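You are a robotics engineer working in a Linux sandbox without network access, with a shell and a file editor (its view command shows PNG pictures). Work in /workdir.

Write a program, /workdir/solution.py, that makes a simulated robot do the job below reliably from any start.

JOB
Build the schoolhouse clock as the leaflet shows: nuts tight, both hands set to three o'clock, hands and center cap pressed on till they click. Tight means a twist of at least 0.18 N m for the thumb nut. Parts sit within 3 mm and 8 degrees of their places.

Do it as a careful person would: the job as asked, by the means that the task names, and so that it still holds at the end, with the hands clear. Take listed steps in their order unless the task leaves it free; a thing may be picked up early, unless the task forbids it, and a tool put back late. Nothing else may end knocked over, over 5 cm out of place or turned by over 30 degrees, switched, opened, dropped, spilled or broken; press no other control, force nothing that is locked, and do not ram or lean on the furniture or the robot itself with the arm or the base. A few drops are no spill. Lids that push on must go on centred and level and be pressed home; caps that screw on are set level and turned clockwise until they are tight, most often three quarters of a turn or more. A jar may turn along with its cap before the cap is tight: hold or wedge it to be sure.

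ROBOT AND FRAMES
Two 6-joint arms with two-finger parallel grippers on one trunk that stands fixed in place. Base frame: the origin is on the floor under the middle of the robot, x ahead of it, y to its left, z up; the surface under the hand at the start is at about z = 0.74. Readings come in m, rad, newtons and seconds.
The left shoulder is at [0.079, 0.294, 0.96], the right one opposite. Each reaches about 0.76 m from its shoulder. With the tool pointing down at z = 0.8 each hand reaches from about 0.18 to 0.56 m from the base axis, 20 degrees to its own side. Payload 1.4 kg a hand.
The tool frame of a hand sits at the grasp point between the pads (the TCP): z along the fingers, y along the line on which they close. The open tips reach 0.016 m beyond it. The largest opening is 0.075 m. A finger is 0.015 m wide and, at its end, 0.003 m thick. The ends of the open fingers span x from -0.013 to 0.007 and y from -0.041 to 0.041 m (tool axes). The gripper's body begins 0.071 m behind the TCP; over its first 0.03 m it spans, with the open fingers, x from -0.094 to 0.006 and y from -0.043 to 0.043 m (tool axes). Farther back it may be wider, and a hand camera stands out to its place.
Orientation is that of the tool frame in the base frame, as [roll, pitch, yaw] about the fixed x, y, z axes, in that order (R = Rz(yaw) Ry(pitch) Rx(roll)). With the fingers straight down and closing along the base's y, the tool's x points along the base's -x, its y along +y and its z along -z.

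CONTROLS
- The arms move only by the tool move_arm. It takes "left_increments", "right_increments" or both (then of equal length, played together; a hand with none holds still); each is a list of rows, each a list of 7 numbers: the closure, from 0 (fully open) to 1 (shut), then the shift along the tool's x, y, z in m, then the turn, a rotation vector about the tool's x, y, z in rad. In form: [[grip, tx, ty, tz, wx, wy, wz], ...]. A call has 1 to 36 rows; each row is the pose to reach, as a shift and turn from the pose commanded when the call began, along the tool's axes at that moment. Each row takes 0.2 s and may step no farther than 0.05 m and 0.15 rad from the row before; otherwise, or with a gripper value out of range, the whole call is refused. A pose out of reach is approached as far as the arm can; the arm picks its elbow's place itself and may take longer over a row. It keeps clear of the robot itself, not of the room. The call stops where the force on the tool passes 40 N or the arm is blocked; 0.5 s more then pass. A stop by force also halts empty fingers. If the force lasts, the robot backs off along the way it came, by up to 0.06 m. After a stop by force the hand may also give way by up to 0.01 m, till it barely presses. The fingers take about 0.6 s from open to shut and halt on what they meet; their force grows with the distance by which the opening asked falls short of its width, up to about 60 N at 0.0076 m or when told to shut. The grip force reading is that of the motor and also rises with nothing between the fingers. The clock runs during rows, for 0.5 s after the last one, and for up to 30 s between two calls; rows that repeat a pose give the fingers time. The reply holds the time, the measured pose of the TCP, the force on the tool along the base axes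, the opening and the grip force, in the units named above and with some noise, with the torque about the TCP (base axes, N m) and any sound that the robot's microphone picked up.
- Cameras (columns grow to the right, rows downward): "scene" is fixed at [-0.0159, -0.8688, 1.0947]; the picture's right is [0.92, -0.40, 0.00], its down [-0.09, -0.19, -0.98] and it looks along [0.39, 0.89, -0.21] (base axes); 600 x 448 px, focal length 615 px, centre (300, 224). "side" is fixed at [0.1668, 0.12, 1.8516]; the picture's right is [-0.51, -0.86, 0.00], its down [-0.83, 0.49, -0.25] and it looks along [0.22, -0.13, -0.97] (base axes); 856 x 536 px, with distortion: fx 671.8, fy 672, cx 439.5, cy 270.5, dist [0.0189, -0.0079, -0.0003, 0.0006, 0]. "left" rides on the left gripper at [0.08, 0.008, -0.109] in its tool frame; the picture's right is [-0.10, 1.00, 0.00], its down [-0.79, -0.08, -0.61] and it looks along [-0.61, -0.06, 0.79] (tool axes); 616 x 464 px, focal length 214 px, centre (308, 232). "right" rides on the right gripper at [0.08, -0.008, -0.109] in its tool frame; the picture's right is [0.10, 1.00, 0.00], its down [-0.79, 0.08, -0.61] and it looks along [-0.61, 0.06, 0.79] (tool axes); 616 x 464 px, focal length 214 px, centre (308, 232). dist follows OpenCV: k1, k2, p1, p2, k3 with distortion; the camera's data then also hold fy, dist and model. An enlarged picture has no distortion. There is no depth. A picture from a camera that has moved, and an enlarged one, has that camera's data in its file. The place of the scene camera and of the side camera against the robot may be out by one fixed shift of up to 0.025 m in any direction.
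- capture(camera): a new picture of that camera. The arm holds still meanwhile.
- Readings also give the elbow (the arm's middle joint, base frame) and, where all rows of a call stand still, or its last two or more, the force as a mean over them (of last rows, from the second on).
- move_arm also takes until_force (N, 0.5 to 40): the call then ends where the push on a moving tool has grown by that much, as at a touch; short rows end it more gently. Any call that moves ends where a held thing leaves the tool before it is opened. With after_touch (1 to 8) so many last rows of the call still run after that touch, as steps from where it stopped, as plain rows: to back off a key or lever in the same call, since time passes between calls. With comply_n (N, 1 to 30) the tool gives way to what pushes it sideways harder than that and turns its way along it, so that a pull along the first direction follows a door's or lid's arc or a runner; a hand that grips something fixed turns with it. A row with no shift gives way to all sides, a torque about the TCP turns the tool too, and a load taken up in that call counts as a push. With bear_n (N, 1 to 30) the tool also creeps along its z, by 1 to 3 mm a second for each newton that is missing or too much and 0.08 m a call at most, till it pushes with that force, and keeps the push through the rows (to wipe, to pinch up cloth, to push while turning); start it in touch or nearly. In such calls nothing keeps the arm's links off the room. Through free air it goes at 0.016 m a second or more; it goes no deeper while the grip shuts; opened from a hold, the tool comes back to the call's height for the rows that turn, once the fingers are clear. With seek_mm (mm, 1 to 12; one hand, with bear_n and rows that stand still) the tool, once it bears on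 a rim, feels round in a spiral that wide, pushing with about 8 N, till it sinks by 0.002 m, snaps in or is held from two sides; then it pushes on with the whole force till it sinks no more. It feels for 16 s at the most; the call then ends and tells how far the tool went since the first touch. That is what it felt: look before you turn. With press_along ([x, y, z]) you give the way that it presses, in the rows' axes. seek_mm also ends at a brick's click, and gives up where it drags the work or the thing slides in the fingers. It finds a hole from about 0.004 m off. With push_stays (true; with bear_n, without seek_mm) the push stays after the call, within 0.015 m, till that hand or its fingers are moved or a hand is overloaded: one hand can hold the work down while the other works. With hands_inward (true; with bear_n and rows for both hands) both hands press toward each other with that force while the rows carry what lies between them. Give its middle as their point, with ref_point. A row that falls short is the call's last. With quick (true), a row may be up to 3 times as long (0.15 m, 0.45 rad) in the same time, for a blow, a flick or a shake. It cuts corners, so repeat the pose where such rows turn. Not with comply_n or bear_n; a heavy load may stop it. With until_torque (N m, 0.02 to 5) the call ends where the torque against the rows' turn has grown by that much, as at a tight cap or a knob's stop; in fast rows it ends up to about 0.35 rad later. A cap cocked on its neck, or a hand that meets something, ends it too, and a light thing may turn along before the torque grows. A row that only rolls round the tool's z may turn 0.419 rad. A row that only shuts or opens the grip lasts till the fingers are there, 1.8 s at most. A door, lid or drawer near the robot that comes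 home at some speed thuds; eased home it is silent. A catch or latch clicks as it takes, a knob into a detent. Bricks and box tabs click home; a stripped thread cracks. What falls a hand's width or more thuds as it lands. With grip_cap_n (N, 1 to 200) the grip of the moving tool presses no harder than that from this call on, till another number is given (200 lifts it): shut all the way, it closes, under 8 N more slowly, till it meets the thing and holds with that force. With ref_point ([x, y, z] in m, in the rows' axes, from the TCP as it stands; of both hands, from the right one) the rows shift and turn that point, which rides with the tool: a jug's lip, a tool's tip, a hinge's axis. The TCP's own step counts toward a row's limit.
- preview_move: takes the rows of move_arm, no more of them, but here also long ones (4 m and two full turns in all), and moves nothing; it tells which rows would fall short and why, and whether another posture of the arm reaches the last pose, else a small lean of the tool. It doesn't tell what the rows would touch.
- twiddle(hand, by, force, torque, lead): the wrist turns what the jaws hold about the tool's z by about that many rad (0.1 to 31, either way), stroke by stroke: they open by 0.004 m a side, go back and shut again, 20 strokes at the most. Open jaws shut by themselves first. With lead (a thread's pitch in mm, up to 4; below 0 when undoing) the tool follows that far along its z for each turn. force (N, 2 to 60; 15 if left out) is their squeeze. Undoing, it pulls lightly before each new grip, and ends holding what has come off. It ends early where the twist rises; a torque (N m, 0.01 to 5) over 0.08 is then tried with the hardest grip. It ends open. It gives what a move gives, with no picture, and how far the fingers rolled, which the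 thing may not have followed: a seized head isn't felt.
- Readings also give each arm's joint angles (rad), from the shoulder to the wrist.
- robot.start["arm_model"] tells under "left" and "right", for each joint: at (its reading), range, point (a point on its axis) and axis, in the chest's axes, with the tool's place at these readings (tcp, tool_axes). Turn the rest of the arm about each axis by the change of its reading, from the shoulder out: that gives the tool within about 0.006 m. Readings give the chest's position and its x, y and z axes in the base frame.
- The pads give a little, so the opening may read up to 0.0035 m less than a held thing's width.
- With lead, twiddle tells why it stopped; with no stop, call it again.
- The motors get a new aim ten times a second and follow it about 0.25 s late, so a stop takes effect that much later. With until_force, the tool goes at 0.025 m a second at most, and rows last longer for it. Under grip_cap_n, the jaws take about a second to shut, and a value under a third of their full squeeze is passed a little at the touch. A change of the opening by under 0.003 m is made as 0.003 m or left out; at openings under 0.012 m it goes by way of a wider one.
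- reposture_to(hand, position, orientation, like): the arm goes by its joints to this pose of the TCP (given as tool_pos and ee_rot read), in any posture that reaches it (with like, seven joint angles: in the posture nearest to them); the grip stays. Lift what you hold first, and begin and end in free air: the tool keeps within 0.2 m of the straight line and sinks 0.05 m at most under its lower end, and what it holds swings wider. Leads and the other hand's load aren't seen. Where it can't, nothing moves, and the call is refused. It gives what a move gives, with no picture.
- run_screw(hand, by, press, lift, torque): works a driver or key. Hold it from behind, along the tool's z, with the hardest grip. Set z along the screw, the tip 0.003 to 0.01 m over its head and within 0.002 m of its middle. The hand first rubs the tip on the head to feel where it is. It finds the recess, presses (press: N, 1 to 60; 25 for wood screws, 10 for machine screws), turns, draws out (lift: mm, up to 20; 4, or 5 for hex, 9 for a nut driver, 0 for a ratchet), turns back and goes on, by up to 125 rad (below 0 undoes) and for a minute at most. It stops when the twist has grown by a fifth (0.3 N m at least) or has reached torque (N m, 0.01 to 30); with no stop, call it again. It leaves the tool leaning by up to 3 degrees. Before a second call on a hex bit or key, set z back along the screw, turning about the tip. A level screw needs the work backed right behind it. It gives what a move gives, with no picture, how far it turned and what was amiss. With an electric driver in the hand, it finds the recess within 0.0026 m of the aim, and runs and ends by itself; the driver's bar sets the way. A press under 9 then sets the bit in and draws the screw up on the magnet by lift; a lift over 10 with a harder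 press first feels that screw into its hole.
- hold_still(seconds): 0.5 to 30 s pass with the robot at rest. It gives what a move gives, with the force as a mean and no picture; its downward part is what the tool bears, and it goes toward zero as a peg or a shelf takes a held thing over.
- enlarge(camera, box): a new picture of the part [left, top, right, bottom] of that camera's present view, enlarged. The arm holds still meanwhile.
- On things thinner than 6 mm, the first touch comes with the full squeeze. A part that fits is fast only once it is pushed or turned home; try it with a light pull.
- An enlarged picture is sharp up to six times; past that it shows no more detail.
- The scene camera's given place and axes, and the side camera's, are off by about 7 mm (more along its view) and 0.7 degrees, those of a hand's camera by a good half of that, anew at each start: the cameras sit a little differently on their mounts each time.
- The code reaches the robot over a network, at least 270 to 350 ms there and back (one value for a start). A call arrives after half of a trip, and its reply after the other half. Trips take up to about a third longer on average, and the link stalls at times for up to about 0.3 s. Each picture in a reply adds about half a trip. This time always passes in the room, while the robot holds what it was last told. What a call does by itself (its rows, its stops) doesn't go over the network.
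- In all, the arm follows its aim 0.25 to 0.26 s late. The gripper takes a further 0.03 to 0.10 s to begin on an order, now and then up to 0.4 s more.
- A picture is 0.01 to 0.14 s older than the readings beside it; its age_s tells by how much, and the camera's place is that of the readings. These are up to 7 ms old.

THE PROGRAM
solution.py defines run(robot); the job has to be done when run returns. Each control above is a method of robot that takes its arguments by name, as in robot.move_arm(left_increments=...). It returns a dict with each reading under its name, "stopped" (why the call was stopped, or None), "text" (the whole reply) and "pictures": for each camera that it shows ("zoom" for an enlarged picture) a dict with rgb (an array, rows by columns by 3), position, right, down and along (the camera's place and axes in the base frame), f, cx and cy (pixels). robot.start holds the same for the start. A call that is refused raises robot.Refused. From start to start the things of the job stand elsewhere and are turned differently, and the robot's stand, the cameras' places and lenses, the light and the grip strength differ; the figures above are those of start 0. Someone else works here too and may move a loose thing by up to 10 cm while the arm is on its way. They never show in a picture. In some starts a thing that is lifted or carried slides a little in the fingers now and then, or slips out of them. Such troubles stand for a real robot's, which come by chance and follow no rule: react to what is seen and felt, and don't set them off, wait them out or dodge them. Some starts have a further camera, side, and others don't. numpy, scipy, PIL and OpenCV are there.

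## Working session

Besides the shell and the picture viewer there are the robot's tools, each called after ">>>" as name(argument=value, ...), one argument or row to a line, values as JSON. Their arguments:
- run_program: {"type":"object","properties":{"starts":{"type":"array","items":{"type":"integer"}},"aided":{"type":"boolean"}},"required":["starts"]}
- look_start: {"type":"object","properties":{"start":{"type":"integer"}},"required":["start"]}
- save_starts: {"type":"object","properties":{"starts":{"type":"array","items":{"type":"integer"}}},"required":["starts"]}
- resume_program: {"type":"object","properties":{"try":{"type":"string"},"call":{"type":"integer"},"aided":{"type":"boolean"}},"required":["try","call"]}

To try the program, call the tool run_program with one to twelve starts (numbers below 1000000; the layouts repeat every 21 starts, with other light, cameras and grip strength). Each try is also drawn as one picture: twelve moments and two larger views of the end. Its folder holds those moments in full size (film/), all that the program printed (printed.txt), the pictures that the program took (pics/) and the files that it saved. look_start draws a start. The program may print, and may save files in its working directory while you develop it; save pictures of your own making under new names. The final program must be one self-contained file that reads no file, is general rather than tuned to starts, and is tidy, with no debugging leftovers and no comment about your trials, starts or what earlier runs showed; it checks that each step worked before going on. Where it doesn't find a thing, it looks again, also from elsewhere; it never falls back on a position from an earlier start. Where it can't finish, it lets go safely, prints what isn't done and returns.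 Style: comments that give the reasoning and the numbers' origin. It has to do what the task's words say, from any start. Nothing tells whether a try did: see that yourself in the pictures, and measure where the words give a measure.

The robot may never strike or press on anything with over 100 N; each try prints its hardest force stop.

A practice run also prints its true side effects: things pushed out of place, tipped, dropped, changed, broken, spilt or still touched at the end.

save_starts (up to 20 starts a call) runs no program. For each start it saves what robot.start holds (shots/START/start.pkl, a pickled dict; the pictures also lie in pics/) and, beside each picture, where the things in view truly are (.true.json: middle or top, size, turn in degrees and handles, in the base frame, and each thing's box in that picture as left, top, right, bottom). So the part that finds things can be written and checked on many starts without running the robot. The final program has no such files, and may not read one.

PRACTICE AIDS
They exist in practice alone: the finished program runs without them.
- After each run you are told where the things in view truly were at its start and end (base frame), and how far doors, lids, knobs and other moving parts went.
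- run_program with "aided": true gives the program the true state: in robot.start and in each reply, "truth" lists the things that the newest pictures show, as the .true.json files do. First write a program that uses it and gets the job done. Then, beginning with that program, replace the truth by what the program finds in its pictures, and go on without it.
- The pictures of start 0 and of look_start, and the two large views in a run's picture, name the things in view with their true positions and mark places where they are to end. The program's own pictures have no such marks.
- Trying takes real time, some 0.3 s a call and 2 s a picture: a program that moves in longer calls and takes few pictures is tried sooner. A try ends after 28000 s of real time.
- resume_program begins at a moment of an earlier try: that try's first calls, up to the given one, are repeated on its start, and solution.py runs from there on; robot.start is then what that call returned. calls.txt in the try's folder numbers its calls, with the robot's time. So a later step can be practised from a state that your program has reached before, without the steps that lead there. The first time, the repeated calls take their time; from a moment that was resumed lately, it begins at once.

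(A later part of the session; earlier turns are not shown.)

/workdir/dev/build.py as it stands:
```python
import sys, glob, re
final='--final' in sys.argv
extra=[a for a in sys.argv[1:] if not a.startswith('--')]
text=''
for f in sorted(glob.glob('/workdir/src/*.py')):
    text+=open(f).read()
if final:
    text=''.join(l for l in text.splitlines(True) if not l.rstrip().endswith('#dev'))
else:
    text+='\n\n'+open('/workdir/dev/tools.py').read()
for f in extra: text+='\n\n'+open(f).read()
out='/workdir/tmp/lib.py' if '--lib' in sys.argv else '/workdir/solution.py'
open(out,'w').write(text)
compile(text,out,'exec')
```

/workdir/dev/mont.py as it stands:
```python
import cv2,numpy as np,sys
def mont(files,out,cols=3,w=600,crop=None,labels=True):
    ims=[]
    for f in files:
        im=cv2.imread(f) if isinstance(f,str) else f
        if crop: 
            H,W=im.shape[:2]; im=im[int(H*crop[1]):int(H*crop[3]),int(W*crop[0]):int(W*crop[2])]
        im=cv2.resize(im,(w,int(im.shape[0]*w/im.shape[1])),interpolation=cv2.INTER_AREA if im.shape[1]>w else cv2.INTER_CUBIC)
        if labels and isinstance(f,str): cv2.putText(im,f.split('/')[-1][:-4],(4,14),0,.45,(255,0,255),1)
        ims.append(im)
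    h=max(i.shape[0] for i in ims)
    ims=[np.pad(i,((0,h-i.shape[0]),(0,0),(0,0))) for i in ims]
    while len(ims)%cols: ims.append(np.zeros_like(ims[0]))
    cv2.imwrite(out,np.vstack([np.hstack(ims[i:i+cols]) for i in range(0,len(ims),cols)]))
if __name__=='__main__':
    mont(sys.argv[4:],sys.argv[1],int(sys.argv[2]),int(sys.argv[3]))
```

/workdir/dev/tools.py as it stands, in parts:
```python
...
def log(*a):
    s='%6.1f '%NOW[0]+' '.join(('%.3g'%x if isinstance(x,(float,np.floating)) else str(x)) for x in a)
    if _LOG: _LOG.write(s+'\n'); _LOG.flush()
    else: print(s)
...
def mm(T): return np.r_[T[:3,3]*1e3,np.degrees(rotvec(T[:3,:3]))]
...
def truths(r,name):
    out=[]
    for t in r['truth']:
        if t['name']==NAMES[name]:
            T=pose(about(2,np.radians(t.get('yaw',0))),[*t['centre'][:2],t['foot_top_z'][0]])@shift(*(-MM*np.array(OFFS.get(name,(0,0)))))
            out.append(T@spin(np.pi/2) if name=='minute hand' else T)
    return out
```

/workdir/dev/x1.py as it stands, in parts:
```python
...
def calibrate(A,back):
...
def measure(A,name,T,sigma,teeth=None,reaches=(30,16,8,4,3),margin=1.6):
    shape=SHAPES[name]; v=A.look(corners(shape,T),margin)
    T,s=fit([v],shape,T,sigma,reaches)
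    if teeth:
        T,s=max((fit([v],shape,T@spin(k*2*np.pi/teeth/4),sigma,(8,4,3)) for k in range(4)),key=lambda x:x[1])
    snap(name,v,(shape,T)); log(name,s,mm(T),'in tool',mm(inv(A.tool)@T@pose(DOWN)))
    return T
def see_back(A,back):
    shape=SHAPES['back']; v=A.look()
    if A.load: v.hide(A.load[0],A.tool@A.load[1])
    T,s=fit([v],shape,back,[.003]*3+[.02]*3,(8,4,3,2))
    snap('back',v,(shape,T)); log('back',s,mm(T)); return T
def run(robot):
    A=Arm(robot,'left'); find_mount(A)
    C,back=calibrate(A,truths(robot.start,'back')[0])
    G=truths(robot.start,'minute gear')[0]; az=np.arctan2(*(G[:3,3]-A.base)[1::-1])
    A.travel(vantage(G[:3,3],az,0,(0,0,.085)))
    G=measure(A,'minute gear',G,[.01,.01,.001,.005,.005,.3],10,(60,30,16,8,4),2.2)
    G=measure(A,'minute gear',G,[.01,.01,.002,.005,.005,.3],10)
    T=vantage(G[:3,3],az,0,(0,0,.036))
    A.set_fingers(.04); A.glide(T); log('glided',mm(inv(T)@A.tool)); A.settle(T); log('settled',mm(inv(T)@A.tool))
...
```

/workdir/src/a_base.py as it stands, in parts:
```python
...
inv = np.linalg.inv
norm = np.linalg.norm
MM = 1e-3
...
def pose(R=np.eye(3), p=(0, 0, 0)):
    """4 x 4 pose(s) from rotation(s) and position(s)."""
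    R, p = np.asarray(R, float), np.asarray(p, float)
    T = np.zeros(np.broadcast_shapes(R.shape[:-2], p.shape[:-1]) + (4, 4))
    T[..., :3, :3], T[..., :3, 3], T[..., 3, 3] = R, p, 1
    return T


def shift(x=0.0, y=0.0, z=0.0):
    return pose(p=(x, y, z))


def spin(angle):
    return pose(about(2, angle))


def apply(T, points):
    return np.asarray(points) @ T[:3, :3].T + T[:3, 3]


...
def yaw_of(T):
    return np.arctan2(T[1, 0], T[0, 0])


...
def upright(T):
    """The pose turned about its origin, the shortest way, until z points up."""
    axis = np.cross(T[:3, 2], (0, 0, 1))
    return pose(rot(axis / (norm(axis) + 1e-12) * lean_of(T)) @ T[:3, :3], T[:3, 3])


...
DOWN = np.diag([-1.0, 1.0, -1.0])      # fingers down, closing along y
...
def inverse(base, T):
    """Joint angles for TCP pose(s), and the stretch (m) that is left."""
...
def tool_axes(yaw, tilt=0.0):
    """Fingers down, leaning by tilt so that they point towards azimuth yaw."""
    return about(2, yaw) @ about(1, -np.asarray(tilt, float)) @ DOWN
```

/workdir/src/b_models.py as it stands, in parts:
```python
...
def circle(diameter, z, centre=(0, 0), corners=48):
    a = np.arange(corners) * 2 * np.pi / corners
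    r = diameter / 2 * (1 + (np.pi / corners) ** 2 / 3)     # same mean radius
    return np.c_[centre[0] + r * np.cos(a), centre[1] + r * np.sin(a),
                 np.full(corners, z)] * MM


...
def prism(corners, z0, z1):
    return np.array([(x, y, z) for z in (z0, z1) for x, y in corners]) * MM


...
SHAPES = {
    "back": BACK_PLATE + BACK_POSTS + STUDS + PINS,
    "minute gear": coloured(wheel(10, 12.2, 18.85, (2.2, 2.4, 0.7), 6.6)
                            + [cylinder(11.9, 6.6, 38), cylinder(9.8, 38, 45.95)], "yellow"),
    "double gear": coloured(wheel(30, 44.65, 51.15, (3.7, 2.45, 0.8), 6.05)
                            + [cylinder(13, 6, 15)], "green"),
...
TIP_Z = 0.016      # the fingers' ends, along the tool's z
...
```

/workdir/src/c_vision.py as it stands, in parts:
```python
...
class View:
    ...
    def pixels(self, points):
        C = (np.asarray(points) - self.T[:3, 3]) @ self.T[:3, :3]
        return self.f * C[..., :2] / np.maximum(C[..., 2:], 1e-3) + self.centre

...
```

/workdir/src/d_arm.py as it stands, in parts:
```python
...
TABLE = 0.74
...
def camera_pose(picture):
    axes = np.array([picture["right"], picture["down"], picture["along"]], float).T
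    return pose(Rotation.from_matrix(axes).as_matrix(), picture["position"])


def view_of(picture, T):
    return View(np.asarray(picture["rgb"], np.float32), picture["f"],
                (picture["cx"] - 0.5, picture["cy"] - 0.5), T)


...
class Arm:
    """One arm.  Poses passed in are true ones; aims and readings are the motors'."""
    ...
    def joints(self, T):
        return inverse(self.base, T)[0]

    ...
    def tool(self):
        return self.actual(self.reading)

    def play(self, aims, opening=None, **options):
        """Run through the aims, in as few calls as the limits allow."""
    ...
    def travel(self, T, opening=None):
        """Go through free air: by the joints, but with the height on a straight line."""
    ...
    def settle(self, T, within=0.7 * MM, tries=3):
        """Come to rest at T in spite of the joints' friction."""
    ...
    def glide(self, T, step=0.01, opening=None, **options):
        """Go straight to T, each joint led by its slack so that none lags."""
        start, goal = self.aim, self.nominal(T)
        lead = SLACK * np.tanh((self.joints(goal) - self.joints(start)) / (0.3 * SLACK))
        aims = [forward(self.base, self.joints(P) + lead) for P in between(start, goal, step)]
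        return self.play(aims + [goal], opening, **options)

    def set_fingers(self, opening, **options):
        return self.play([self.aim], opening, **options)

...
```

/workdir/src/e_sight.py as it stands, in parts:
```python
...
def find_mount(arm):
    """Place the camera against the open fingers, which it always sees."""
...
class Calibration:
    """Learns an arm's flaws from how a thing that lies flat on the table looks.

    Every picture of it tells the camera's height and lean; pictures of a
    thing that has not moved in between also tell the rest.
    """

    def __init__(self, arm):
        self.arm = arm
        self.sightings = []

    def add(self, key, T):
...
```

```bash
cd /workdir/runs/009_start12 && cut -c8- log.txt | sed 's/  */ /g'
```

```text
left 0.42 stretch 50.6 [-0.6 0.83 1.13 1.18 -0. 0. ] travel [-2.29 0.44 4.2 ]
 dither [-1.1 1.36 0.8 ]
 swing [-0.38 -1.19 -2.6 ] [ -2.37 0.16 10.15 -10.31 0.59 6.78] [ 6.37 11.04 -2.15 5.51 2.61 -1.18]
 swing [-0.69 -0.53 0.3 ] [-0.68 -3.56 5.15 -1.59 -0.41 4.08] [ 6.78 13.18 -5.24 6.46 2.85 -3.63]
 swing [ 0.16 -0.13 0.9 ] [-0.19 -4.66 3.99 -3.33 -0.42 -0.4 ] [ 6.89 15.98 -7.64 8.46 3.1 -3.39]
 swing [ 0.69 -1.02 1.2 ] [-2.15 0.08 -5.3 3.23 -1.6 -3.44] [ 8.18 15.93 -4.46 6.52 4.06 -1.32]
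 swing [1.45 1.42 2.9 ] [ 3.75 -1. -10.7 6.71 -1.61 -2.35] [ 5.93 16.53 1.96 2.5 5.03 0.09]
 step 3 [-1.28 -0.08 -1.1 ] [ 0.53 -1.7 7.99 -3.29 -1.59 0.88]
 step 3 [-1. -0.49 -1.4 ] [ 0.16 2.3 2.42 0.28 -3.58 -0.76]
 step 3 [-1.94 -0.53 -3.2 ] [ 0.27 12.38 -6.35 9.97 -3.6 1.13]
 step 5 [ 1.61 -0.77 -1.9 ] [-0.6 9.27 -9. -0.28 -2.59 2. ]
 step 5 [ 1.14 -0.97 0.1 ] [-1.03 5.15 -9.69 4.54 -2.59 2.43]
 step 5 [-0.88 -1.38 -0.4 ] [-1.75 -0.14 2.44 0.71 -3.59 1.15]
 step 10 [ 1.47 -1.11 3.7 ] [-1.15 -3.34 -9.96 8.31 -3.59 0.55]
 step 10 [-0.11 -1.1 0.4 ] [-0.94 -6.47 9.34 -7.87 -3.59 2.35]
left 0.33 stretch 152 [ 0.1 0.41 1.82 0.91 -0. 0.9 ] travel [-0.09 -1.8 -4.5 ]
 dither [-0.98 -0.7 -1.8 ]
 swing [ 0.46 -0.1 -0.2 ] [-0.3 2.29 -2.46 1.42 0.99 5.89] [ 4.3 8.91 10.46 -6.22 2.21 -0.29]
 swing [-0.3 -0.31 0.2 ] [ 0.45 -1.39 1.53 -0.14 -2.56 1.14] [ 4.03 9.75 9.54 -6.14 3.74 -0.98]
 swing [-1.99 -0.59 -1.7 ] [-2.27 -3.23 12.07 -8.39 0.37 -3.14] [ 5.39 11.68 2.3 -1.11 3.52 0.9 ]
 swing [ 0.66 -0.08 1.5 ] [-0.8 -5.76 0.94 -1.89 1.03 -0.62] [ 5.87 15.14 1.74 0.03 2.9 1.27]
 swing [ 0.48 -1. 0.7 ] [-2.86 0.8 -4.19 3.86 0.37 4.45] [ 7.59 14.66 4.25 -2.29 2.68 -1.4 ]
 step 3 [-0.31 -1.82 0.1 ] [-4. 1.97 -2.54 4.3 -2.15 5.59]
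 step 3 [-1.05 -2.15 1.1 ] [-5.82 -3.09 0.1 5.48 -0.58 5.41]
 step 3 [ 0.25 -2.28 -0.2 ] [-5.55 2.03 -1.72 0.47 -1.94 5.14]
 step 5 [ 0.36 -2.19 0.4 ] [-5.29 1.38 -3.43 2.83 -1.94 4.89]
 step 5 [ 0.58 -2.01 -0.2 ] [-5.42 4.52 -5.5 3.47 -0.58 5.01]
 step 5 [ 0.59 -1.91 -0.1 ] [-4.51 2.98 -3.67 1.47 -1.94 4.1 ]
 step 10 [ 0.03 -2.46 -0.1 ] [-6.69 2.48 -2.97 2.98 -0.58 6.28]
 step 10 [-1.15 -2.14 0.2 ] [-5.16 -3.23 4.57 -0.57 -1.94 4.75]
left 0.46 stretch 53.6 [-0.4 0.81 1.16 1.17 -0. -1.5 ] travel [1.05 1.24 3.9 ]
 dither [ 0.57 -1.24 0.4 ]
 swing [-0.72 2.86 -1.2 ] [ 6.94 -2.68 9.21 -8.26 -1.89 1.47] [-2.94 13.88 -1.21 3.46 5.09 4.13]
 swing [ 0.75 0.67 -0.6 ] [ 0.75 5.49 -6.99 3.2 1.9 -3.34] [-3.39 10.58 2.98 1.54 3.95 6.14]
 swing [ 0.49 0.78 -0.5 ] [ 0.98 2.45 -1.97 -1.92 2.12 5.42] [-3.98 9.11 4.16 2.69 2.68 2.88]
 swing [-1.27 -0.79 0.8 ] [-2.49 -7.97 11.23 -3.54 2.02 -3.1 ] [-2.49 13.89 -2.58 4.81 1.46 4.75]
 swing [-2.48 -0.47 -1.9 ] [ -1.73 -9.25 24.37 -14.39 1.96 1.14] [ -1.45 19.44 -17.2 13.45 0.29 4.06]
 step 3 [-3.5 -0.35 -2.3 ] [-1.29 -4.63 17.88 -4.54 1.42 0.72]
 step 3 [-2.17 0.09 -0.5 ] [-0.37 -2.19 6.29 2.61 1.56 -0.21]
 step 3 [-0.08 0.53 0.7 ] [ 0.6 6.84 -14.65 14.52 1.56 0.82]
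 step 5 [ 3.2 -0.05 0.8 ] [ -0.31 4.52 -11.28 -1.81 0.57 0.72]
 step 5 [1.09 0.59 0.7 ] [ 1.36 8.4 -17.92 13.11 -0.24 0.04]
 step 5 [3.25 0.08 3.1 ] [ -0.03 2.29 -16.73 5.86 0.58 1.43]
 step 10 [1.13 0.49 2.8 ] [ 0.87 -7.15 1.48 -2.9 0.57 0.53]
 step 10 [ 0.37 0.5 -0.7 ] [ 1.06 1.14 0.82 -3.55 0.11 0.35]
right 0.42 stretch 50.6 [ 0.6 0.83 1.13 1.18 -0. -0. ] travel [-0.26 -0.49 2.6 ]
 dither [-0.18 -0.54 1.9 ]
 swing [-0.34 1.39 -1.2 ] [ 3.02 -0.74 6.13 -5.39 0.59 -0.43] [ 0.98 11.94 1.87 0.59 2.61 6.03]
 swing [ 0.12 -1.29 -0.7 ] [-3.35 3.51 -3.09 1.59 0.42 -1.06] [ 2.98 9.84 3.72 -0.36 2.36 6.67]
 swing [0.73 0.33 0.9 ] [ 0.44 2.9 -8.78 5.88 0.41 -1.85] [ 2.72 8.1 8.99 -3.89 2.11 7.78]
 swing [-1.27 -0.22 -1.9 ] [ 0.97 1.27 6.28 -2.55 -3.61 0.63] [ 2.14 7.34 5.23 -2.36 4.28 7.4 ]
 swing [-1.63 -0.77 -0.8 ] [-1.64 -4.84 12.17 -5.33 0.58 4.23] [ 3.12 10.24 -2.08 0.84 3.93 4.86]
 step 3 [-2.77 -1.2 -2.3 ] [-2.68 2.79 6.46 2.75 0.37 3.28]
 step 3 [ 0.75 -0.83 -0.3 ] [-1.52 1.48 -1.78 -1.69 -0.59 2.11]
 step 3 [ 1.23 -0.67 1.4 ] [ -0.98 2.27 -10.06 5.78 -0.59 3.58]
 step 5 [ 1.7 -0.51 0.7 ] [ -0.64 3.81 -10.2 3.39 -0.58 3.23]
 step 5 [ 1.51 -0.62 0.9 ] [-1.23 0.3 -5.06 -0.23 0.43 3.83]
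 step 5 [ 1.15 -0.25 -0.1 ] [-0.45 -0.36 0.17 -4.81 0.42 3.04]
 step 10 [ 0.4 -0.1 0.2] [-0.13 -4.03 5.64 -6.6 0.42 2.72]
 step 10 [0.02 0.04 0. ] [ 0.55 5.59 -9.38 8.78 -0.6 2.05]
right 0.33 stretch 152 [ 0.1 0.41 1.82 0.91 -0. 0.9 ] travel [ 0.68 0.73 -3.3 ]
 dither [-0.74 -0.32 -2.1 ]
 swing [0.51 1.74 0.2 ] [ 5.93 2.07 -3.49 2.21 -1.93 -4.34] [-1.93 9.13 11.49 -7.01 5.13 9.94]
 swing [-0.58 -0.5 -1.2 ] [-2.17 -0.95 6.21 -5.24 2.56 7.77] [-0.63 9.7 7.77 -3.87 3.6 5.28]
 swing [-0.14 -0.38 1.2 ] [-0.64 -7.55 5.2 -3.89 -1.16 -0.77] [-0.24 14.23 4.65 -1.53 4.29 5.74]
 swing [-1.37 -1.26 -2.1 ] [-4.24 3.02 5.12 -2.51 1.89 6.83] [ 2.3 12.41 1.58 -0.03 3.16 1.64]
 swing [0.66 1.45 0.9 ] [ 4.27 3.21 -8.2 7.48 -0.55 -4.68] [-0.26 10.49 6.49 -4.52 3.49 4.45]
 step 3 [0.36 0.47 1.2 ] [ 1.85 3.87 -10.11 11.55 -0.86 -0.27]
 step 3 [-0.63 0.68 -1.2 ] [ 2.5 -1.41 7.34 -7.17 -1. -0.91]
 step 3 [ 1.1 -0.11 0.2 ] [ 0.5 -2.49 2.24 -6.77 -1.8 -0.91]
 step 5 [-0.85 0.5 -1.1 ] [ 2. 1.84 2.73 -1.45 -1.33 -2.41]
 step 5 [0.19 0.79 0. ] [ 3.33 3.8 -4.94 4.89 -2.11 -1.75]
 step 5 [0.31 0.98 1.2 ] [ 3.13 0.84 -6.3 7.95 -0.56 -1.54]
 step 10 [0.5 0.86 1.8 ] [ 3.08 -7.16 2.2 -1.28 -1.18 -1.49]
 step 10 [ 0.04 1.21 -0.1 ] [ 4.08 -4.9 7.63 -8.97 -1.18 -2.49]
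right 0.46 stretch 53.6 [ 0.2 0.81 1.16 1.17 -0. -1.5 ] travel [-0.31 1.25 5.1 ]
 dither [-0.94 0.67 -2.8 ]
 swing [ 1.47 -0.43 4.7 ] [ -0.53 -11.43 1.07 -3.34 -1.01 3.96] [ 4.53 22.63 6.93 -1.46 4.21 1.64]
 swing [-0.96 -0.25 1.4 ] [-0.48 -3.07 -0.19 4.84 -0.11 3.89] [ 4.82 24.47 7.04 -4.37 4.28 -0.69]
 swing [-0.08 0.76 -0.6 ] [ 1.72 2.58 -2.17 1.18 -0.11 1.69] [ 3.79 22.92 8.34 -5.07 4.35 -1.7 ]
 swing [-0.41 -0.14 -2.6 ] [-0.18 6.11 -0.39 -0.14 -0.37 -1.41] [ 3.9 19.26 8.58 -4.99 4.57 -0.86]
 swing [-1.5 -0.33 -1.5 ] [-0.59 0.12 5.83 -0.37 -0.37 -1. ] [ 4.25 19.18 5.08 -4.77 4.79 -0.26]
 step 3 [-0.62 -0.51 -1.3 ] [-0.3 2.06 1.25 0.15 -2.24 0.7 ]
 step 3 [ 0.04 -0.75 0.6 ] [-1.54 3.73 -9.04 8.89 -0.25 1.95]
 step 3 [ 1.05 -0.34 2.1 ] [-0.83 -0.76 -7.13 4.3 0.25 2.24]
 step 5 [ 0.45 -0.73 1.4 ] [-1.64 -1.15 -3.63 3.19 0.11 1.04]
 step 5 [ 0.69 -0.58 -0.7 ] [-1.29 2.39 -1.43 -2.55 0.11 2.69]
 step 5 [-1.33 -0.47 -0.6 ] [-0.97 -3.21 8.22 -3.42 -0.11 2.37]
 step 10 [-0.09 -0.42 0.9 ] [-0.93 -2.88 1.51 -0.22 0.11 2.34]
 step 10 [ 0.24 -0.79 0.6 ] [-1.75 -1.15 -0.39 -0.05 0.11 3.16]
```

```bash
cd /workdir/runs/009_start12 && grep -n "stopped" play.txt | sed 's/left_joint angles.*right_tool_pos/.../; s/right_joint.*chest axes/.../' | cut -c1-1200
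```

```text
49:  84.3 play left n=5 {} | time_s: 84.3 ; left_tool_pos: [0.3352, 0.3591, 0.9584] ; left_ee_rot: [-2.993, 0.248, 2.868] ; left_ft_force: [-0.8, -2.8, -1.3] ; left_wrist_torque: [-0.03, -0.13, -0.01] ; left_gripper_width: 0.075 ; left_grip_force: 0.0 ; ...: [0.3039, -0.1383, 0.9574] ; right_ee_rot: [3.133, 0.002, 3.14] ; right_ft_force: [0.3, -0.1, -0.3] ; right_wrist_torque: [0.02, 0.0, 0.01] ; right_gripper_width: 0.075 ; right_grip_force: 0.0 ; ...: [[1.0, 0.0002, 0.0], [-0.0002, 1.0, 0.0001], [0.0, -0.0001, 1.0]] ; stops so far: 1, the hardest at 45 N ; stopped in row 5 (left hand): the force on the tool passed its limit at 45 N (the readings are from after the stop); the commanded pose is now the measured one
```

View /workdir/runs/009_start12/film.png

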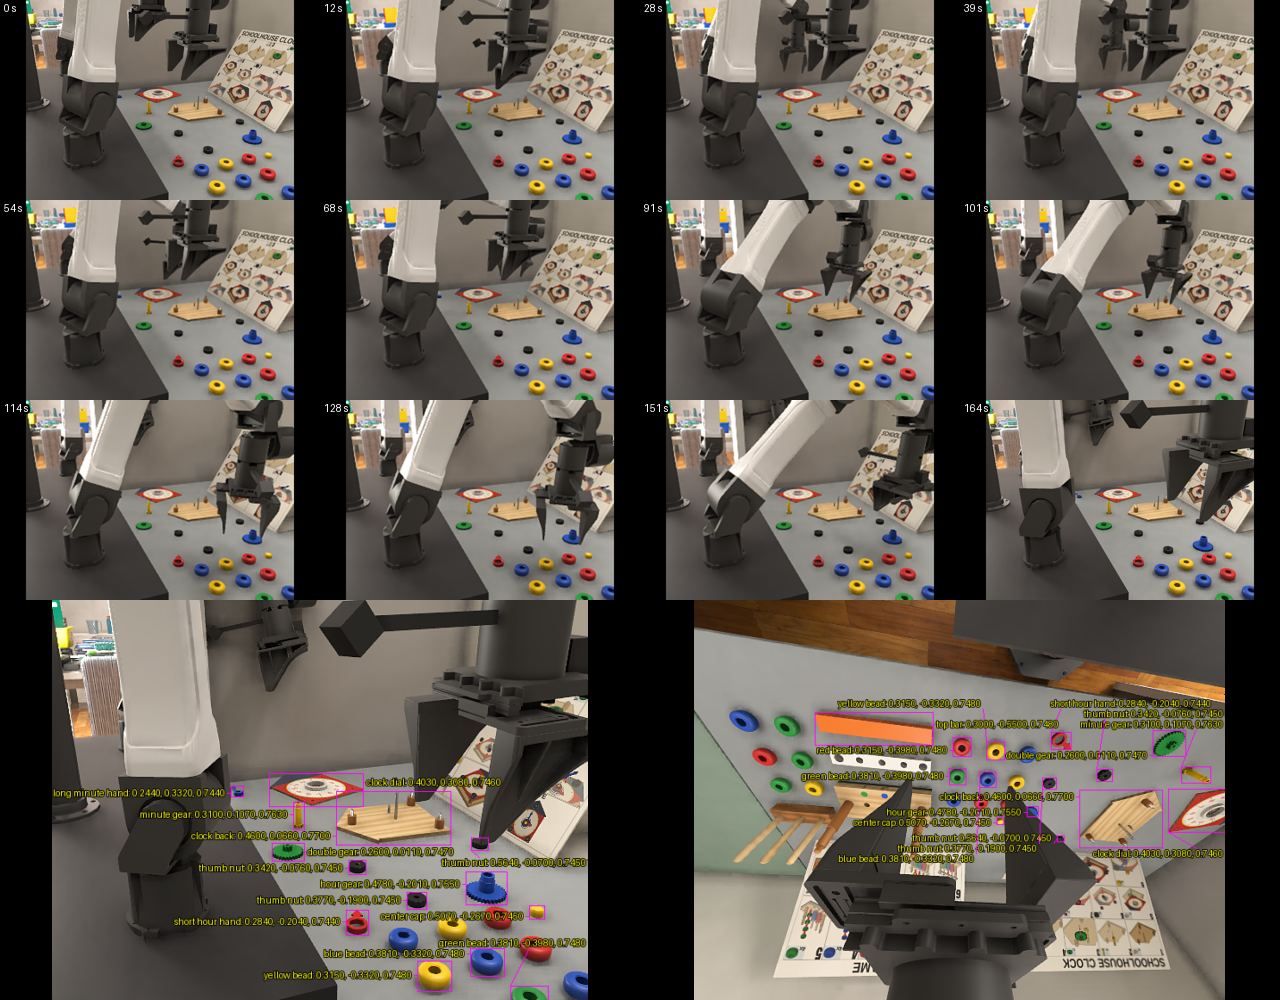

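```bash
cd /workdir/runs/009_start12 && python3 - <<'E'
import re
for l in open('play.txt'):
    t=float(l.split()[0])
    if 76<t<86:
        g=lambda k: re.search(k+r': (\[.*?\]|[\d.]+)',l).group(1)
        print(l.split('|')[0],g('left_tool_pos'),g('left_ee_rot'),g('left_ft_force'),g('left_joint angles'))
E
cd /workdir; python3 dev/build.py --lib; cat > tmp/top.py <<'E'
exec(open('/workdir/tmp/lib.py').read())
ims=[]
for s in range(21):
    d=pickle.load(open(f'/workdir/shots/{s}/start.pkl','rb'))
    p=d['pictures']['side']; T=camera_pose(p)
    X,Y=np.meshgrid(np.arange(.85,.15,-.0028),np.arange(.62,-.45,-.0028),indexing='ij')
    P=np.stack([X,Y,X*0+.74],-1).reshape(-1,3); C=(P-T[:3,3])@T[:3,:3]
    uv,_=cv2.projectPoints(C,np.zeros(3),np.zeros(3),np.array([[p['f'],0,p['cx']],[0,p.get('fy',p['f']),p['cy']],[0,0,1.]]),np.array(p.get('dist',[0]*5),float))
    im=cv2.remap(np.asarray(p['rgb'],np.uint8),uv.reshape(X.shape+(2,)).astype(np.float32),None,cv2.INTER_LINEAR)[...,::-1].copy()
    for b in (.3,-.3): cv2.circle(im,(int((.62-b)/.0028),int((.85-.06)/.0028)),int(.45/.0028),(255,0,255),1)
    cv2.putText(im,str(s),(3,16),0,.6,(0,255,255),2); ims.append(im)
ims+=[ims[0]*0]*3
cv2.imwrite('/workdir/tmp/m.png',np.vstack([np.hstack(ims[i:i+4]) for i in range(0,24,4)]))
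E
python3 tmp/top.py
```

```text
  76.9 play left n=1 {}  [0.5009, 0.1643, 0.8288] [3.133, 0.0, 1.243] [-2.5, 0.9, 0.8] [0.394, 0.841, 0.0, 1.237, 1.054, 1.571, -1.504]
  77.9 play left n=1 {}  [0.5002, 0.1646, 0.8153] [3.14, 0.0, 1.243] [-0.5, 0.1, 1.5] [0.394, 0.862, 0.0, 1.255, 1.023, 1.571, -1.504]
  82.5 play left n=19 {}  [0.353, 0.3688, 0.9429] [-3.073, 0.177, 2.829] [14.6, -18.6, -0.5] [-0.239, 0.154, 0.0, 1.791, 1.084, 1.421, -0.55]
  84.3 play left n=5 {}  [0.3352, 0.3591, 0.9584] [-2.993, 0.248, 2.868] [-0.8, -2.8, -1.3] [-0.281, 0.056, 0.0, 1.841, 1.112, 1.314, -0.557]
```

View /workdir/tmp/m.png

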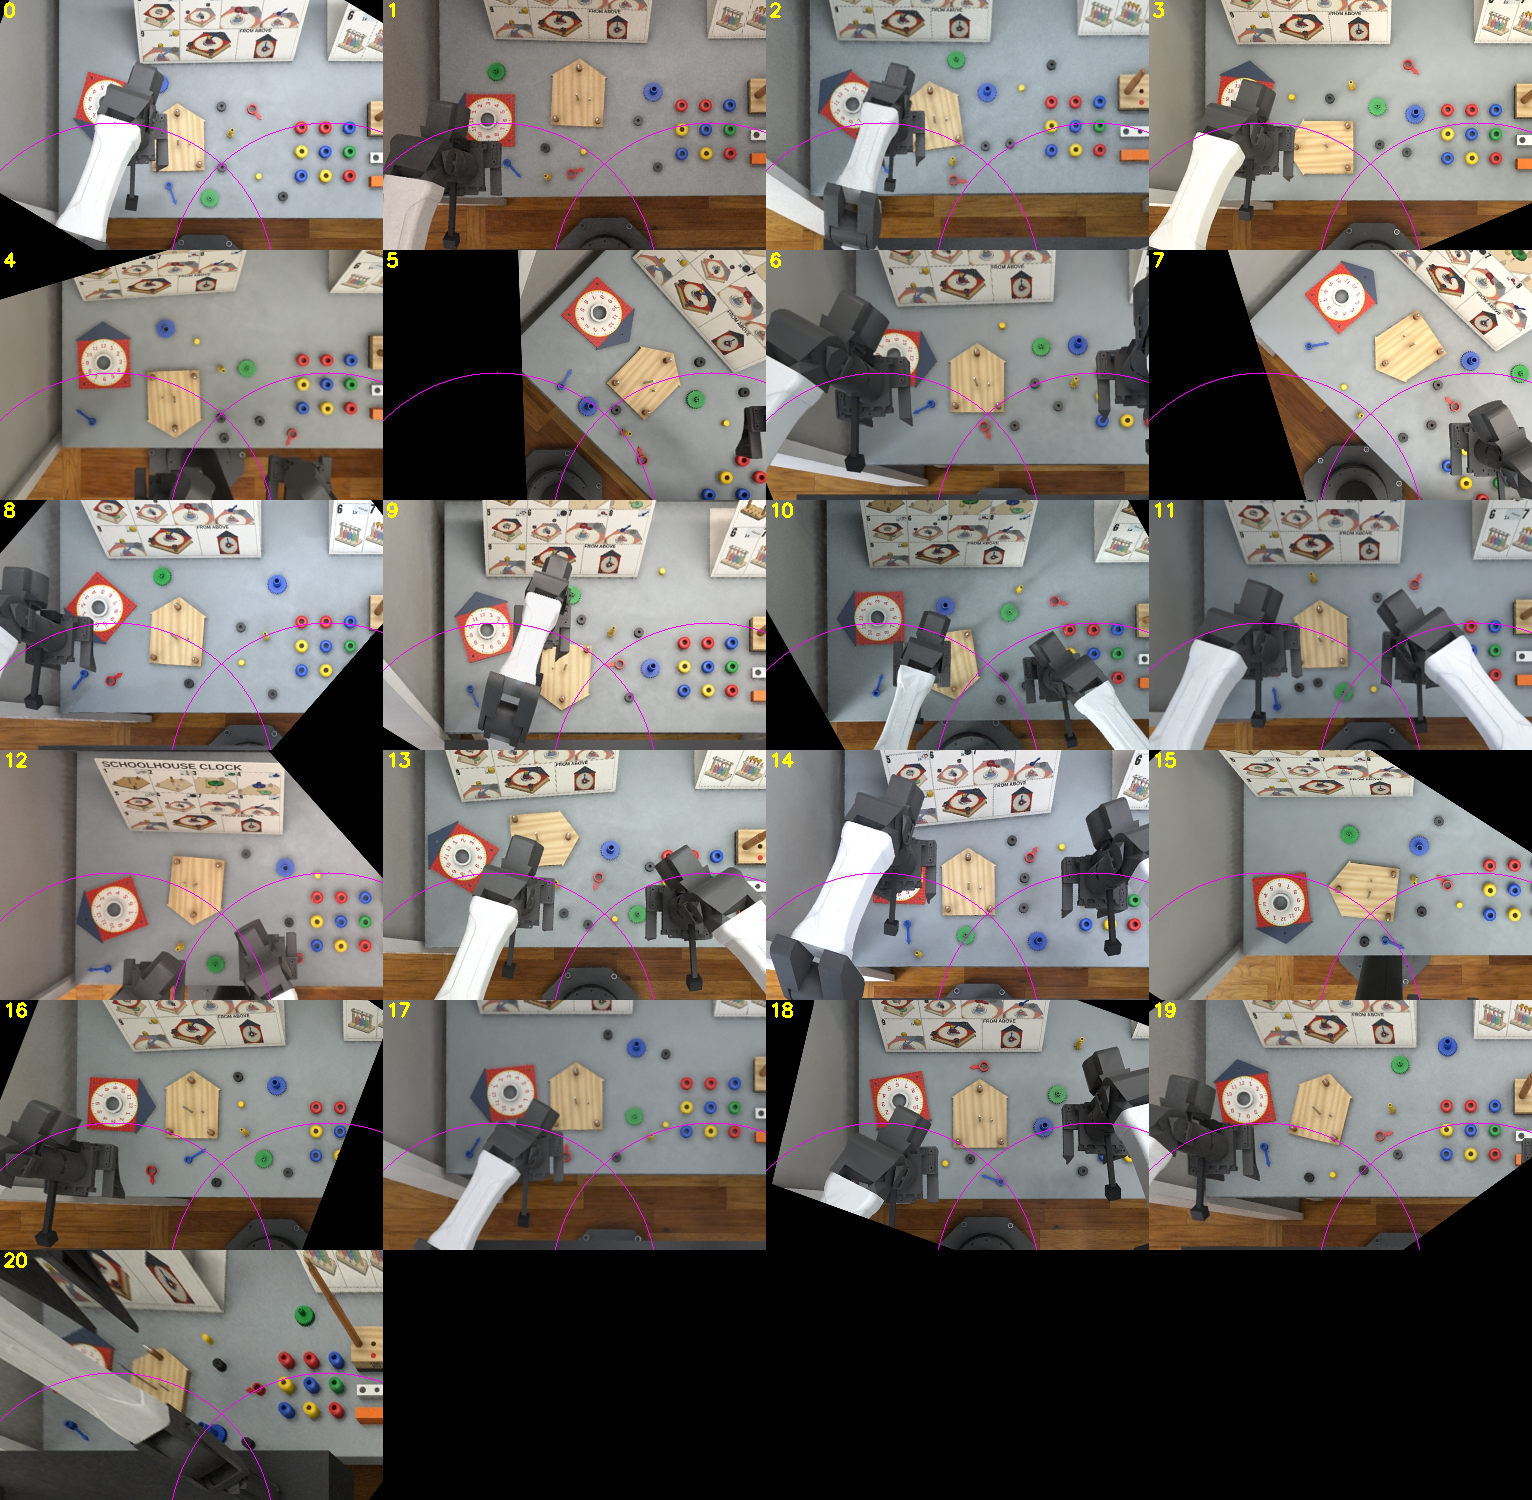

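```bash
cd /workdir && cat > tmp/hand.py <<'E'
exec(open('/workdir/tmp/lib.py').read())
L=pickle.load(open('runs/007_start15/log.pkl','rb'))
P=[e for e in L if e['kind']=='pic' and e['tag']=='scene']
ims=[]
box=lambda x0,x1,y,z0,z1:(prism([(x,s*y) for x in (x0,x1) for s in (-1,1)],z0,z1),'a')
for s,side,cam in ((12,'right','side'),(4,'left','side'),(0,'left','scene'),(0,'right','side'),(13,'right','side'),(18,'right','side')):
    d=pickle.load(open(f'shots/{s}/start.pkl','rb')); p=d['pictures'][cam]; v=view_of(p,camera_pose(p))
    T=pose(Rotation.from_euler('xyz',d[side+'_ee_rot']).as_matrix(),d[side+'_tool_pos'])
    uv=v.pixels(apply(T,[(-.02,0,-.1)]))[0]; r=v.f*.17/norm(v.T[:3,3]-T[:3,3]+(0,0,-.1))
    k=450/(2*r); M=np.array([[k,0,225-k*uv[0]],[0,k,225-k*uv[1]]])
    im=cv2.warpAffine((255*(v.rgb/255)**.6).astype(np.uint8),M,(450,450),flags=cv2.INTER_CUBIC)[...,::-1].copy()
    for (piece,_),c in ((box(-94,7,60,-101,-68),(0,255,255)),(box(68,98,15,-130,-100),(255,0,255)),(box(-6,6,40,15,16),(0,255,0))):
        q=(v.pixels(apply(T,piece))@M[:,:2].T+M[:,2]).astype(int)
        for i in range(8):
            for b in (1,2,4):
                if i&b==0: cv2.line(im,tuple(q[i]),tuple(q[i|b]),c,1)
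    ims.append(im)
cv2.imwrite('tmp/m.png',np.vstack([np.hstack(ims[:3]),np.hstack(ims[3:])]))
E
python3 tmp/hand.py
```

```text
(no output)
```

View /workdir/tmp/m.png

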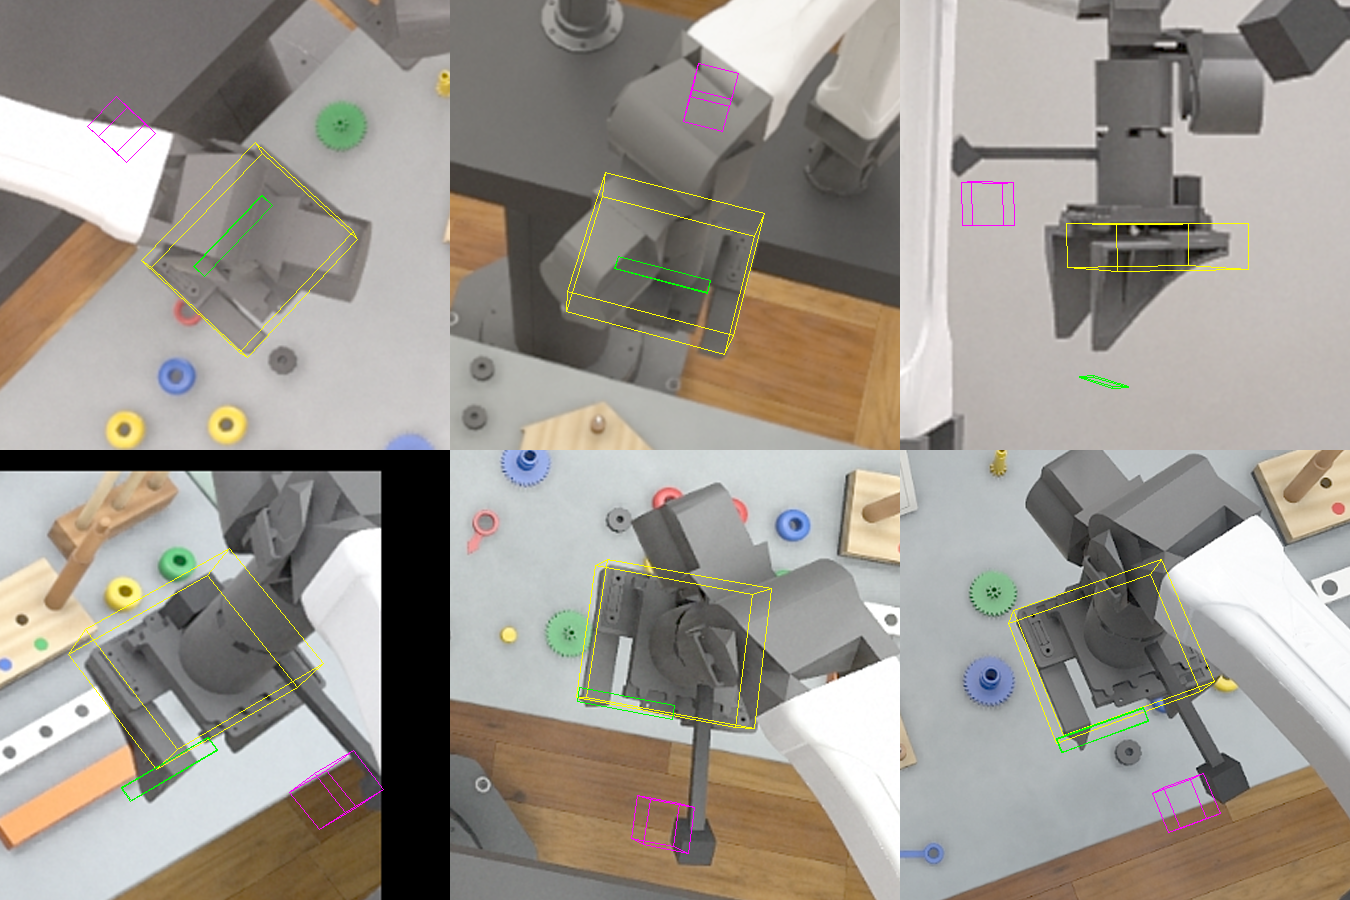

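```bash
cd /workdir && python3 - <<'E'
import re
s=open('dev/x1.py').read()
head=s[:s.index('def run(robot)')]
open('dev/xh.py','w').write(head+'''
GR={'minute gear':(20,12,10),'double gear':(7.5,14,30),'hour gear':(9,21,32),'dial':(6,50,None),'nut':(2.5,26,None),'hour hand':(2.5,27,None),'minute hand':(2.5,20,None),'cap':(2.5,17,None)}
def azim(A,p): return np.arctan2(*(np.asarray(p)-A.base)[1::-1])
def home(A,T,step=.01,within=1.0*MM,tries=3,**kw):
    for k in range(tries):
        A.glide(T,step,**kw)
        e=A.tool[:3,3]-T[:3,3]; log('   home',e*1e3)
        if norm(e)<within: break
        A.aim=A.reading
def pick(A,name,G,yaw,tilt=0,tip=None,width=None):
    t,w,teeth=GR[name]; tip=t if tip is None else tip; w=width or w
    R=tool_axes(yaw,tilt); drop=TIP_Z*np.cos(tilt)+.0065*np.sin(tilt)
    def at(G,up=0): return pose(R,[G[0,3],G[1,3],G[2,3]+tip*MM+drop+up])
    A.travel(at(G,.06),min(.075,w*MM+.022)); log('stretch',inverse(A.base,A.reading)[1]*1e3,A.joints(A.reading))
    ys=.3 if teeth else (.1 if name in('dial','hour hand','minute hand') else .001)
    G=measure(A,name,G,[.01,.01,.001,.005,.005,ys],teeth,(60,30,16,8,4),2.4)
    G=measure(A,name,G,[.01,.01,.003,.005,.005,ys],teeth)
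    A.settle(at(G,.012),tries=1)
    G=measure(A,name,G,[.003,.003,.003,.005,.005,ys],teeth,(16,8,4,3))
    home(A,at(G),within=1.5*MM)
    H=inv(A.tool)@G; H[1,3]=0
    A.set_fingers(0); log('grip',A.width,A.reply['left_grip_force'],said(A.reply))
    A.glide(shift(z=.085)@A.tool,.02)
    H=inv(A.tool)@measure(A,name,A.tool@H,[.002,.0005,.002,.01,.03,ys],teeth,(16,8,4,3)); A.load=(SHAPES[name],H)
    return H
def put(A,xy,yaw,tilt=0):
    H=A.load[1]; R=tool_axes(yaw,tilt)
    at=lambda up: pose(R,np.r_[xy,TABLE+up]-R@H[:3,3])
    A.travel(at(.08)); A.glide(at(.005)); A.glide(at(-.002),.003); G=upright(A.tool@H); G[2,3]=TABLE
    A.set_fingers(A.width+.016); A.load=None; A.glide(shift(z=.08)@A.tool,.02)
    return G
def said(r):
    skip=('time_s','left_','right_','chest','left joints','right joints')
    return ' ; '.join(l for l in r['text'].split('\\n') if l.strip() and not l.startswith(skip))
def save(**kw): pickle.dump(kw,open('state.pkl','wb'))
''')
E
cat > dev/x3.py <<'E'
def insert(A,name,back,xy,entry,final,yaw):
    H=A.load[1]; R=tool_axes(yaw); teeth=GR[name][2]
    def goal(z): return pose(R,apply(back,np.r_[xy,z]*MM)-R@H[:3,3])
    def show(tag):
        b=see_back(A,back); P=inv(b)@A.tool@H
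        log('>>',tag,'part on back',mm(P)-[*xy,0,0,0,0],A.reply['left_ft_force'],said(A.reply)); return b,P[2,3]*1e3
    A.travel(goal(max(entry+15,80))); log('stretch',inverse(A.base,A.reading)[1]*1e3,A.joints(A.reading)); back,z=show('above')
    A.settle(goal(entry+10),tries=2); back,z=show('settled')
    A.glide(goal(entry+2.5),.004); back,z=show('near')
    A.glide(goal(entry-5),.003); back,z=show('in?')
    if z>entry-2:
        A.play([A.aim]*3,bear_n=8,seek_mm=4); back,z=show('seek')
        H=inv(A.tool)@measure(A,name,A.tool@H,[.002,.0005,.002,.01,.06,.3],teeth); A.load=(A.load[0],H)
    A.glide(goal(final+8),.006); back,z=show('low')
    A.glide(goal(final-2),.003); back,z=show('down')
    if z>final+2.5:
        T=A.aim
        for a in (.1,.2,-.1,-.2,0):
            A.play([T@spin(a)]*2); back,z=show('wiggle')
            if z<final+1.5: break
    A.set_fingers(A.width+.008); A.load=None; A.glide(shift(z=.07)@A.tool,.02)
    b=see_back(A,back); G=measure(A,name,b@shift(*np.r_[xy,final]*MM),[.001,.001,.005,.01,.01,.3],teeth); log('RESULT',name,mm(inv(b)@G))
    return b
def run(robot):
    A=Arm(robot,'left'); B=Arm(robot,'right'); find_mount(A); find_mount(B)
    B.travel(pose(DOWN,(.3,-.35,.97)))
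    C,back=calibrate(A,truths(robot.start,'back')[0])
    G=truths(robot.start,'minute gear')[0]
    pick(A,'minute gear',G,azim(A,G[:3,3]))
    back=insert(A,'minute gear',back,(0,0),61.2,8.1,azim(A,back[:3,3])-1.75)
    G=truths(robot.start,'double gear')[0]
    pick(A,'double gear',G,azim(A,G[:3,3]),tip=1.5,width=51)
    back=insert(A,'double gear',back,(32.25,0),23.4,8.1,yaw_of(back)+np.pi)
    save(flaws=A.flaws,mount=A.mount,back=back,mountB=B.mount)
E
python3 dev/build.py dev/xh.py dev/x3.py
```

```text
(no output)
```

>>> run_program(
  starts=[12],
  aided=true,
)

```text
start 12: the program ran to its end; ended at 114 s after 69 calls; force stops 0; side effects: none; picture: runs/010_start12/film.png
truly, at the start (base frame, m): clock back middle [0.46, 0.066, 0.77], turned 85.0 degrees; minute gear middle [0.31, 0.107, 0.763], turned 84.0 degrees; double gear middle [0.26, 0.011, 0.747], turned 131.0 degrees; hour gear middle [0.527, -0.179, 0.755], turned -43.0 degrees; clock dial middle [0.403, 0.308, 0.746], turned 20.0 degrees; thumb nut middle [0.342, -0.076, 0.745], turned 39.0 degrees; thumb nut middle [0.564, -0.07, 0.745], turned 64.0 degrees; thumb nut middle [0.377, -0.19, 0.745], turned 69.0 degrees; short hour hand middle [0.284, -0.204, 0.744], turned 65.0 degrees; long minute hand middle [0.244, 0.332, 0.744], turned 4.0 degrees; center cap middle [0.507, -0.267, 0.745], turned 36.0 degrees; blue bead middle [0.315, -0.266, 0.748], turned -90.0 degrees; yellow bead middle [0.381, -0.266, 0.748], turned -90.0 degrees; red bead middle [0.447, -0.266, 0.748], turned -90.0 degrees; yellow bead middle [0.315, -0.332, 0.748], turned -90.0 degrees; blue bead middle [0.381, -0.332, 0.748], turned -90.0 degrees
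truly, at the end (base frame, m): clock back middle [0.46, 0.068, 0.77], turned 86.0 degrees; minute gear middle [0.481, 0.066, 0.771], turned -8.0 degrees; double gear middle [0.483, 0.098, 0.755], turned 92.0 degrees; hour gear middle [0.527, -0.179, 0.755], turned -43.0 degrees; clock dial middle [0.403, 0.308, 0.746], turned 20.0 degrees; thumb nut middle [0.342, -0.076, 0.745], turned 39.0 degrees; thumb nut middle [0.564, -0.07, 0.745], turned 64.0 degrees; thumb nut middle [0.377, -0.19, 0.745], turned 69.0 degrees; short hour hand middle [0.284, -0.204, 0.744], turned 65.0 degrees; long minute hand middle [0.244, 0.332, 0.744], turned 4.0 degrees; center cap middle [0.507, -0.267, 0.745], turned 36.0 degrees; yellow bead middle [0.315, -0.332, 0.748], turned -90.0 degrees; red bead middle [0.315, -0.398, 0.748], turned -90.0 degrees; leaflet middle [0.718, 0.038, 0.873], turned -91.0 degrees; blue bead middle [0.381, -0.332, 0.748], turned -90.0 degrees; blue bead middle [0.315, -0.266, 0.748], turned -90.0 degrees
```

```bash
cd /workdir/runs/010_start12 && grep -v " back 0\.[89]" log.txt | sed 's/  */ /g'
```

```text
 0.0 mount 0.939 [ 4.55 -1. -5.94 -0.29 0.57 -0.05]
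 0.0 mount 0.99 [-1.99 1.62 -3.84 -0.14 -0.23 0.08]
 33.2 stretch 155 [-0.65 0.48 1.83 0.8 -0.01 0.02]
 33.2 minute gear 0.949 [300.71 106.4 741.64 -0.34 -0.27 48.12] in tool [ 6.43 -6.81 91.82 0.67 -0.87 -85.5 ]
 33.2 minute gear 0.969 [300.61 106.58 742.3 -0.48 -0.33 48.22] in tool [ 6.62 -6.73 91.16 0.78 -0.98 -85.6 ]
 38.1 minute gear 0.969 [299.4 107.36 741.35 -0.69 0. 84.37] in tool [ 0.67 0.1 47.55 0.77 -0.32 -122.11]
 40.0 home [-0.69 1.01 0.65]
 41.2 grip 0.0109 50.6 
 43.2 minute gear 0.988 [299.74 107.45 825.42 -0.01 0.14 120.28] in tool [ -1.72 -0.06 37.92 0.12 0.09 -157.66]
 49.8 stretch 47.4 [-0.6 0.84 1.1 1.14 -0.01 -1.64]
 49.8 >> above part on back [ -1.46 -0.32 84.79 -0.65 0.06 -57.86] [-1.3, 1.2, 0.7] 
 57.5 >> settled part on back [ 0.2 -0.84 70.85 -0.2 -0.25 -57.96] [-1.7, 0.7, 0.2] 
 59.5 >> near part on back [ 0.84 -0.09 64.21 0.07 -0.03 -58.16] [2.6, -1.6, 0.0] 
 61.7 >> in? part on back [ -0.26 0.06 57.14 0.09 -0.06 -58.23] [-2.8, 1.7, -0.6] 
 64.6 >> low part on back [ -0.49 -0.18 16.2 0.05 0.09 -58.28] [2.2, -2.1, -0.1] 
 66.9 >> down part on back [ -0.35 -0.09 8.85 0.23 0.14 -58.3 ] [-3.7, 2.1, -0.6] 
 70.4 minute gear 0.871 [471.27 68.01 748.19 0.35 0.32 136.04] in tool [ -1.86 -1.3 105.98 -0.05 -0.06 94.13]
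 70.4 RESULT minute gear [-0.24 -0.35 8.42 0.06 -0.04 49.93]
 75.8 stretch 126 [-0.96 0.63 1.67 0.81 -0.01 0. ]
 75.8 double gear 0.976 [250.24 8.49 741.1 -0.05 0.1 136.93] in tool [ 1.92 -11.24 72.97 -1.44 0.03 167.52]
 75.8 double gear 0.913 [250.22 8.6 741.34 -0.25 0.28 148.96] in tool [ 2.03 -11.19 72.73 -1.62 -0.16 155.48]
 80.7 double gear 0.925 [249.63 10.16 741.56 0.01 0.47 149.12] in tool [ 0.67 -0.41 29.63 -0.49 -0.44 155.44]
 82.7 home [-0.01 -1.75 1.36]
 83.9 home [ 0.87 -1.74 0.71]
 85.1 home [ 0.19 -0.26 0.89]
 86.9 grip 0.0493 50 
 88.9 double gear 0.954 [247.85 11.81 823.1 0.4 0.03 160.57] in tool [ -0.13 -0.1 18.26 -0.29 -0.09 143.65]
 92.9 stretch 44.6 [-0.54 0.9 1.08 1.11 -0.01 -1.09]
 92.9 >> above part on back [-1.06 0.72 82.27 -0.1 0.28 36.17] [-5.4, 2.4, -0.7] 
 100.8 >> settled part on back [ 3.48 -0.23 34.47 -0.43 0.2 36.67] [-2.7, 1.7, -0.5] 
 102.9 >> near part on back [-1.67 -2.19 29.24 -0.33 0.46 36.6 ] [0.1, 0.0, 0.5] 
 105.1 >> in? part on back [-0.41 -0.26 18.84 -0.07 0.21 36.36] [-2.3, 1.6, 0.1] 
 106.8 >> low part on back [-0.66 -0.17 17.36 -0.17 0.29 36.5 ] [-3.8, 3.1, -0.4] 
 109.1 back 0.795 [471.81 67.27 740.36 -0.09 0.12 86.02]
 109.1 >> down part on back [-0.45 0.13 7.88 -0.1 0.19 36.55] [2.8, -1.7, 1.0] 
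 112.8 back 0.773 [470.14 67.56 738.6 -0. 0.06 86.31]
 112.8 double gear 0.544 [472.25 99.02 745.47 0.03 0.27 86.54] in tool [ 0.48 -1.3 88.79 -0.16 -0.15 179.74]
 112.8 RESULT double gear [31.52 -0.08 6.9 0.15 0.12 0.22]
```

```bash
cd /workdir/runs/010_start12 && python3 ../../dev/mont.py ../../tmp/m.png 3 460 s0070*minutegear* s0088*double* s0100*back* s0109*back* s0112*back* s0112*double*
```

```text
(no output)
```

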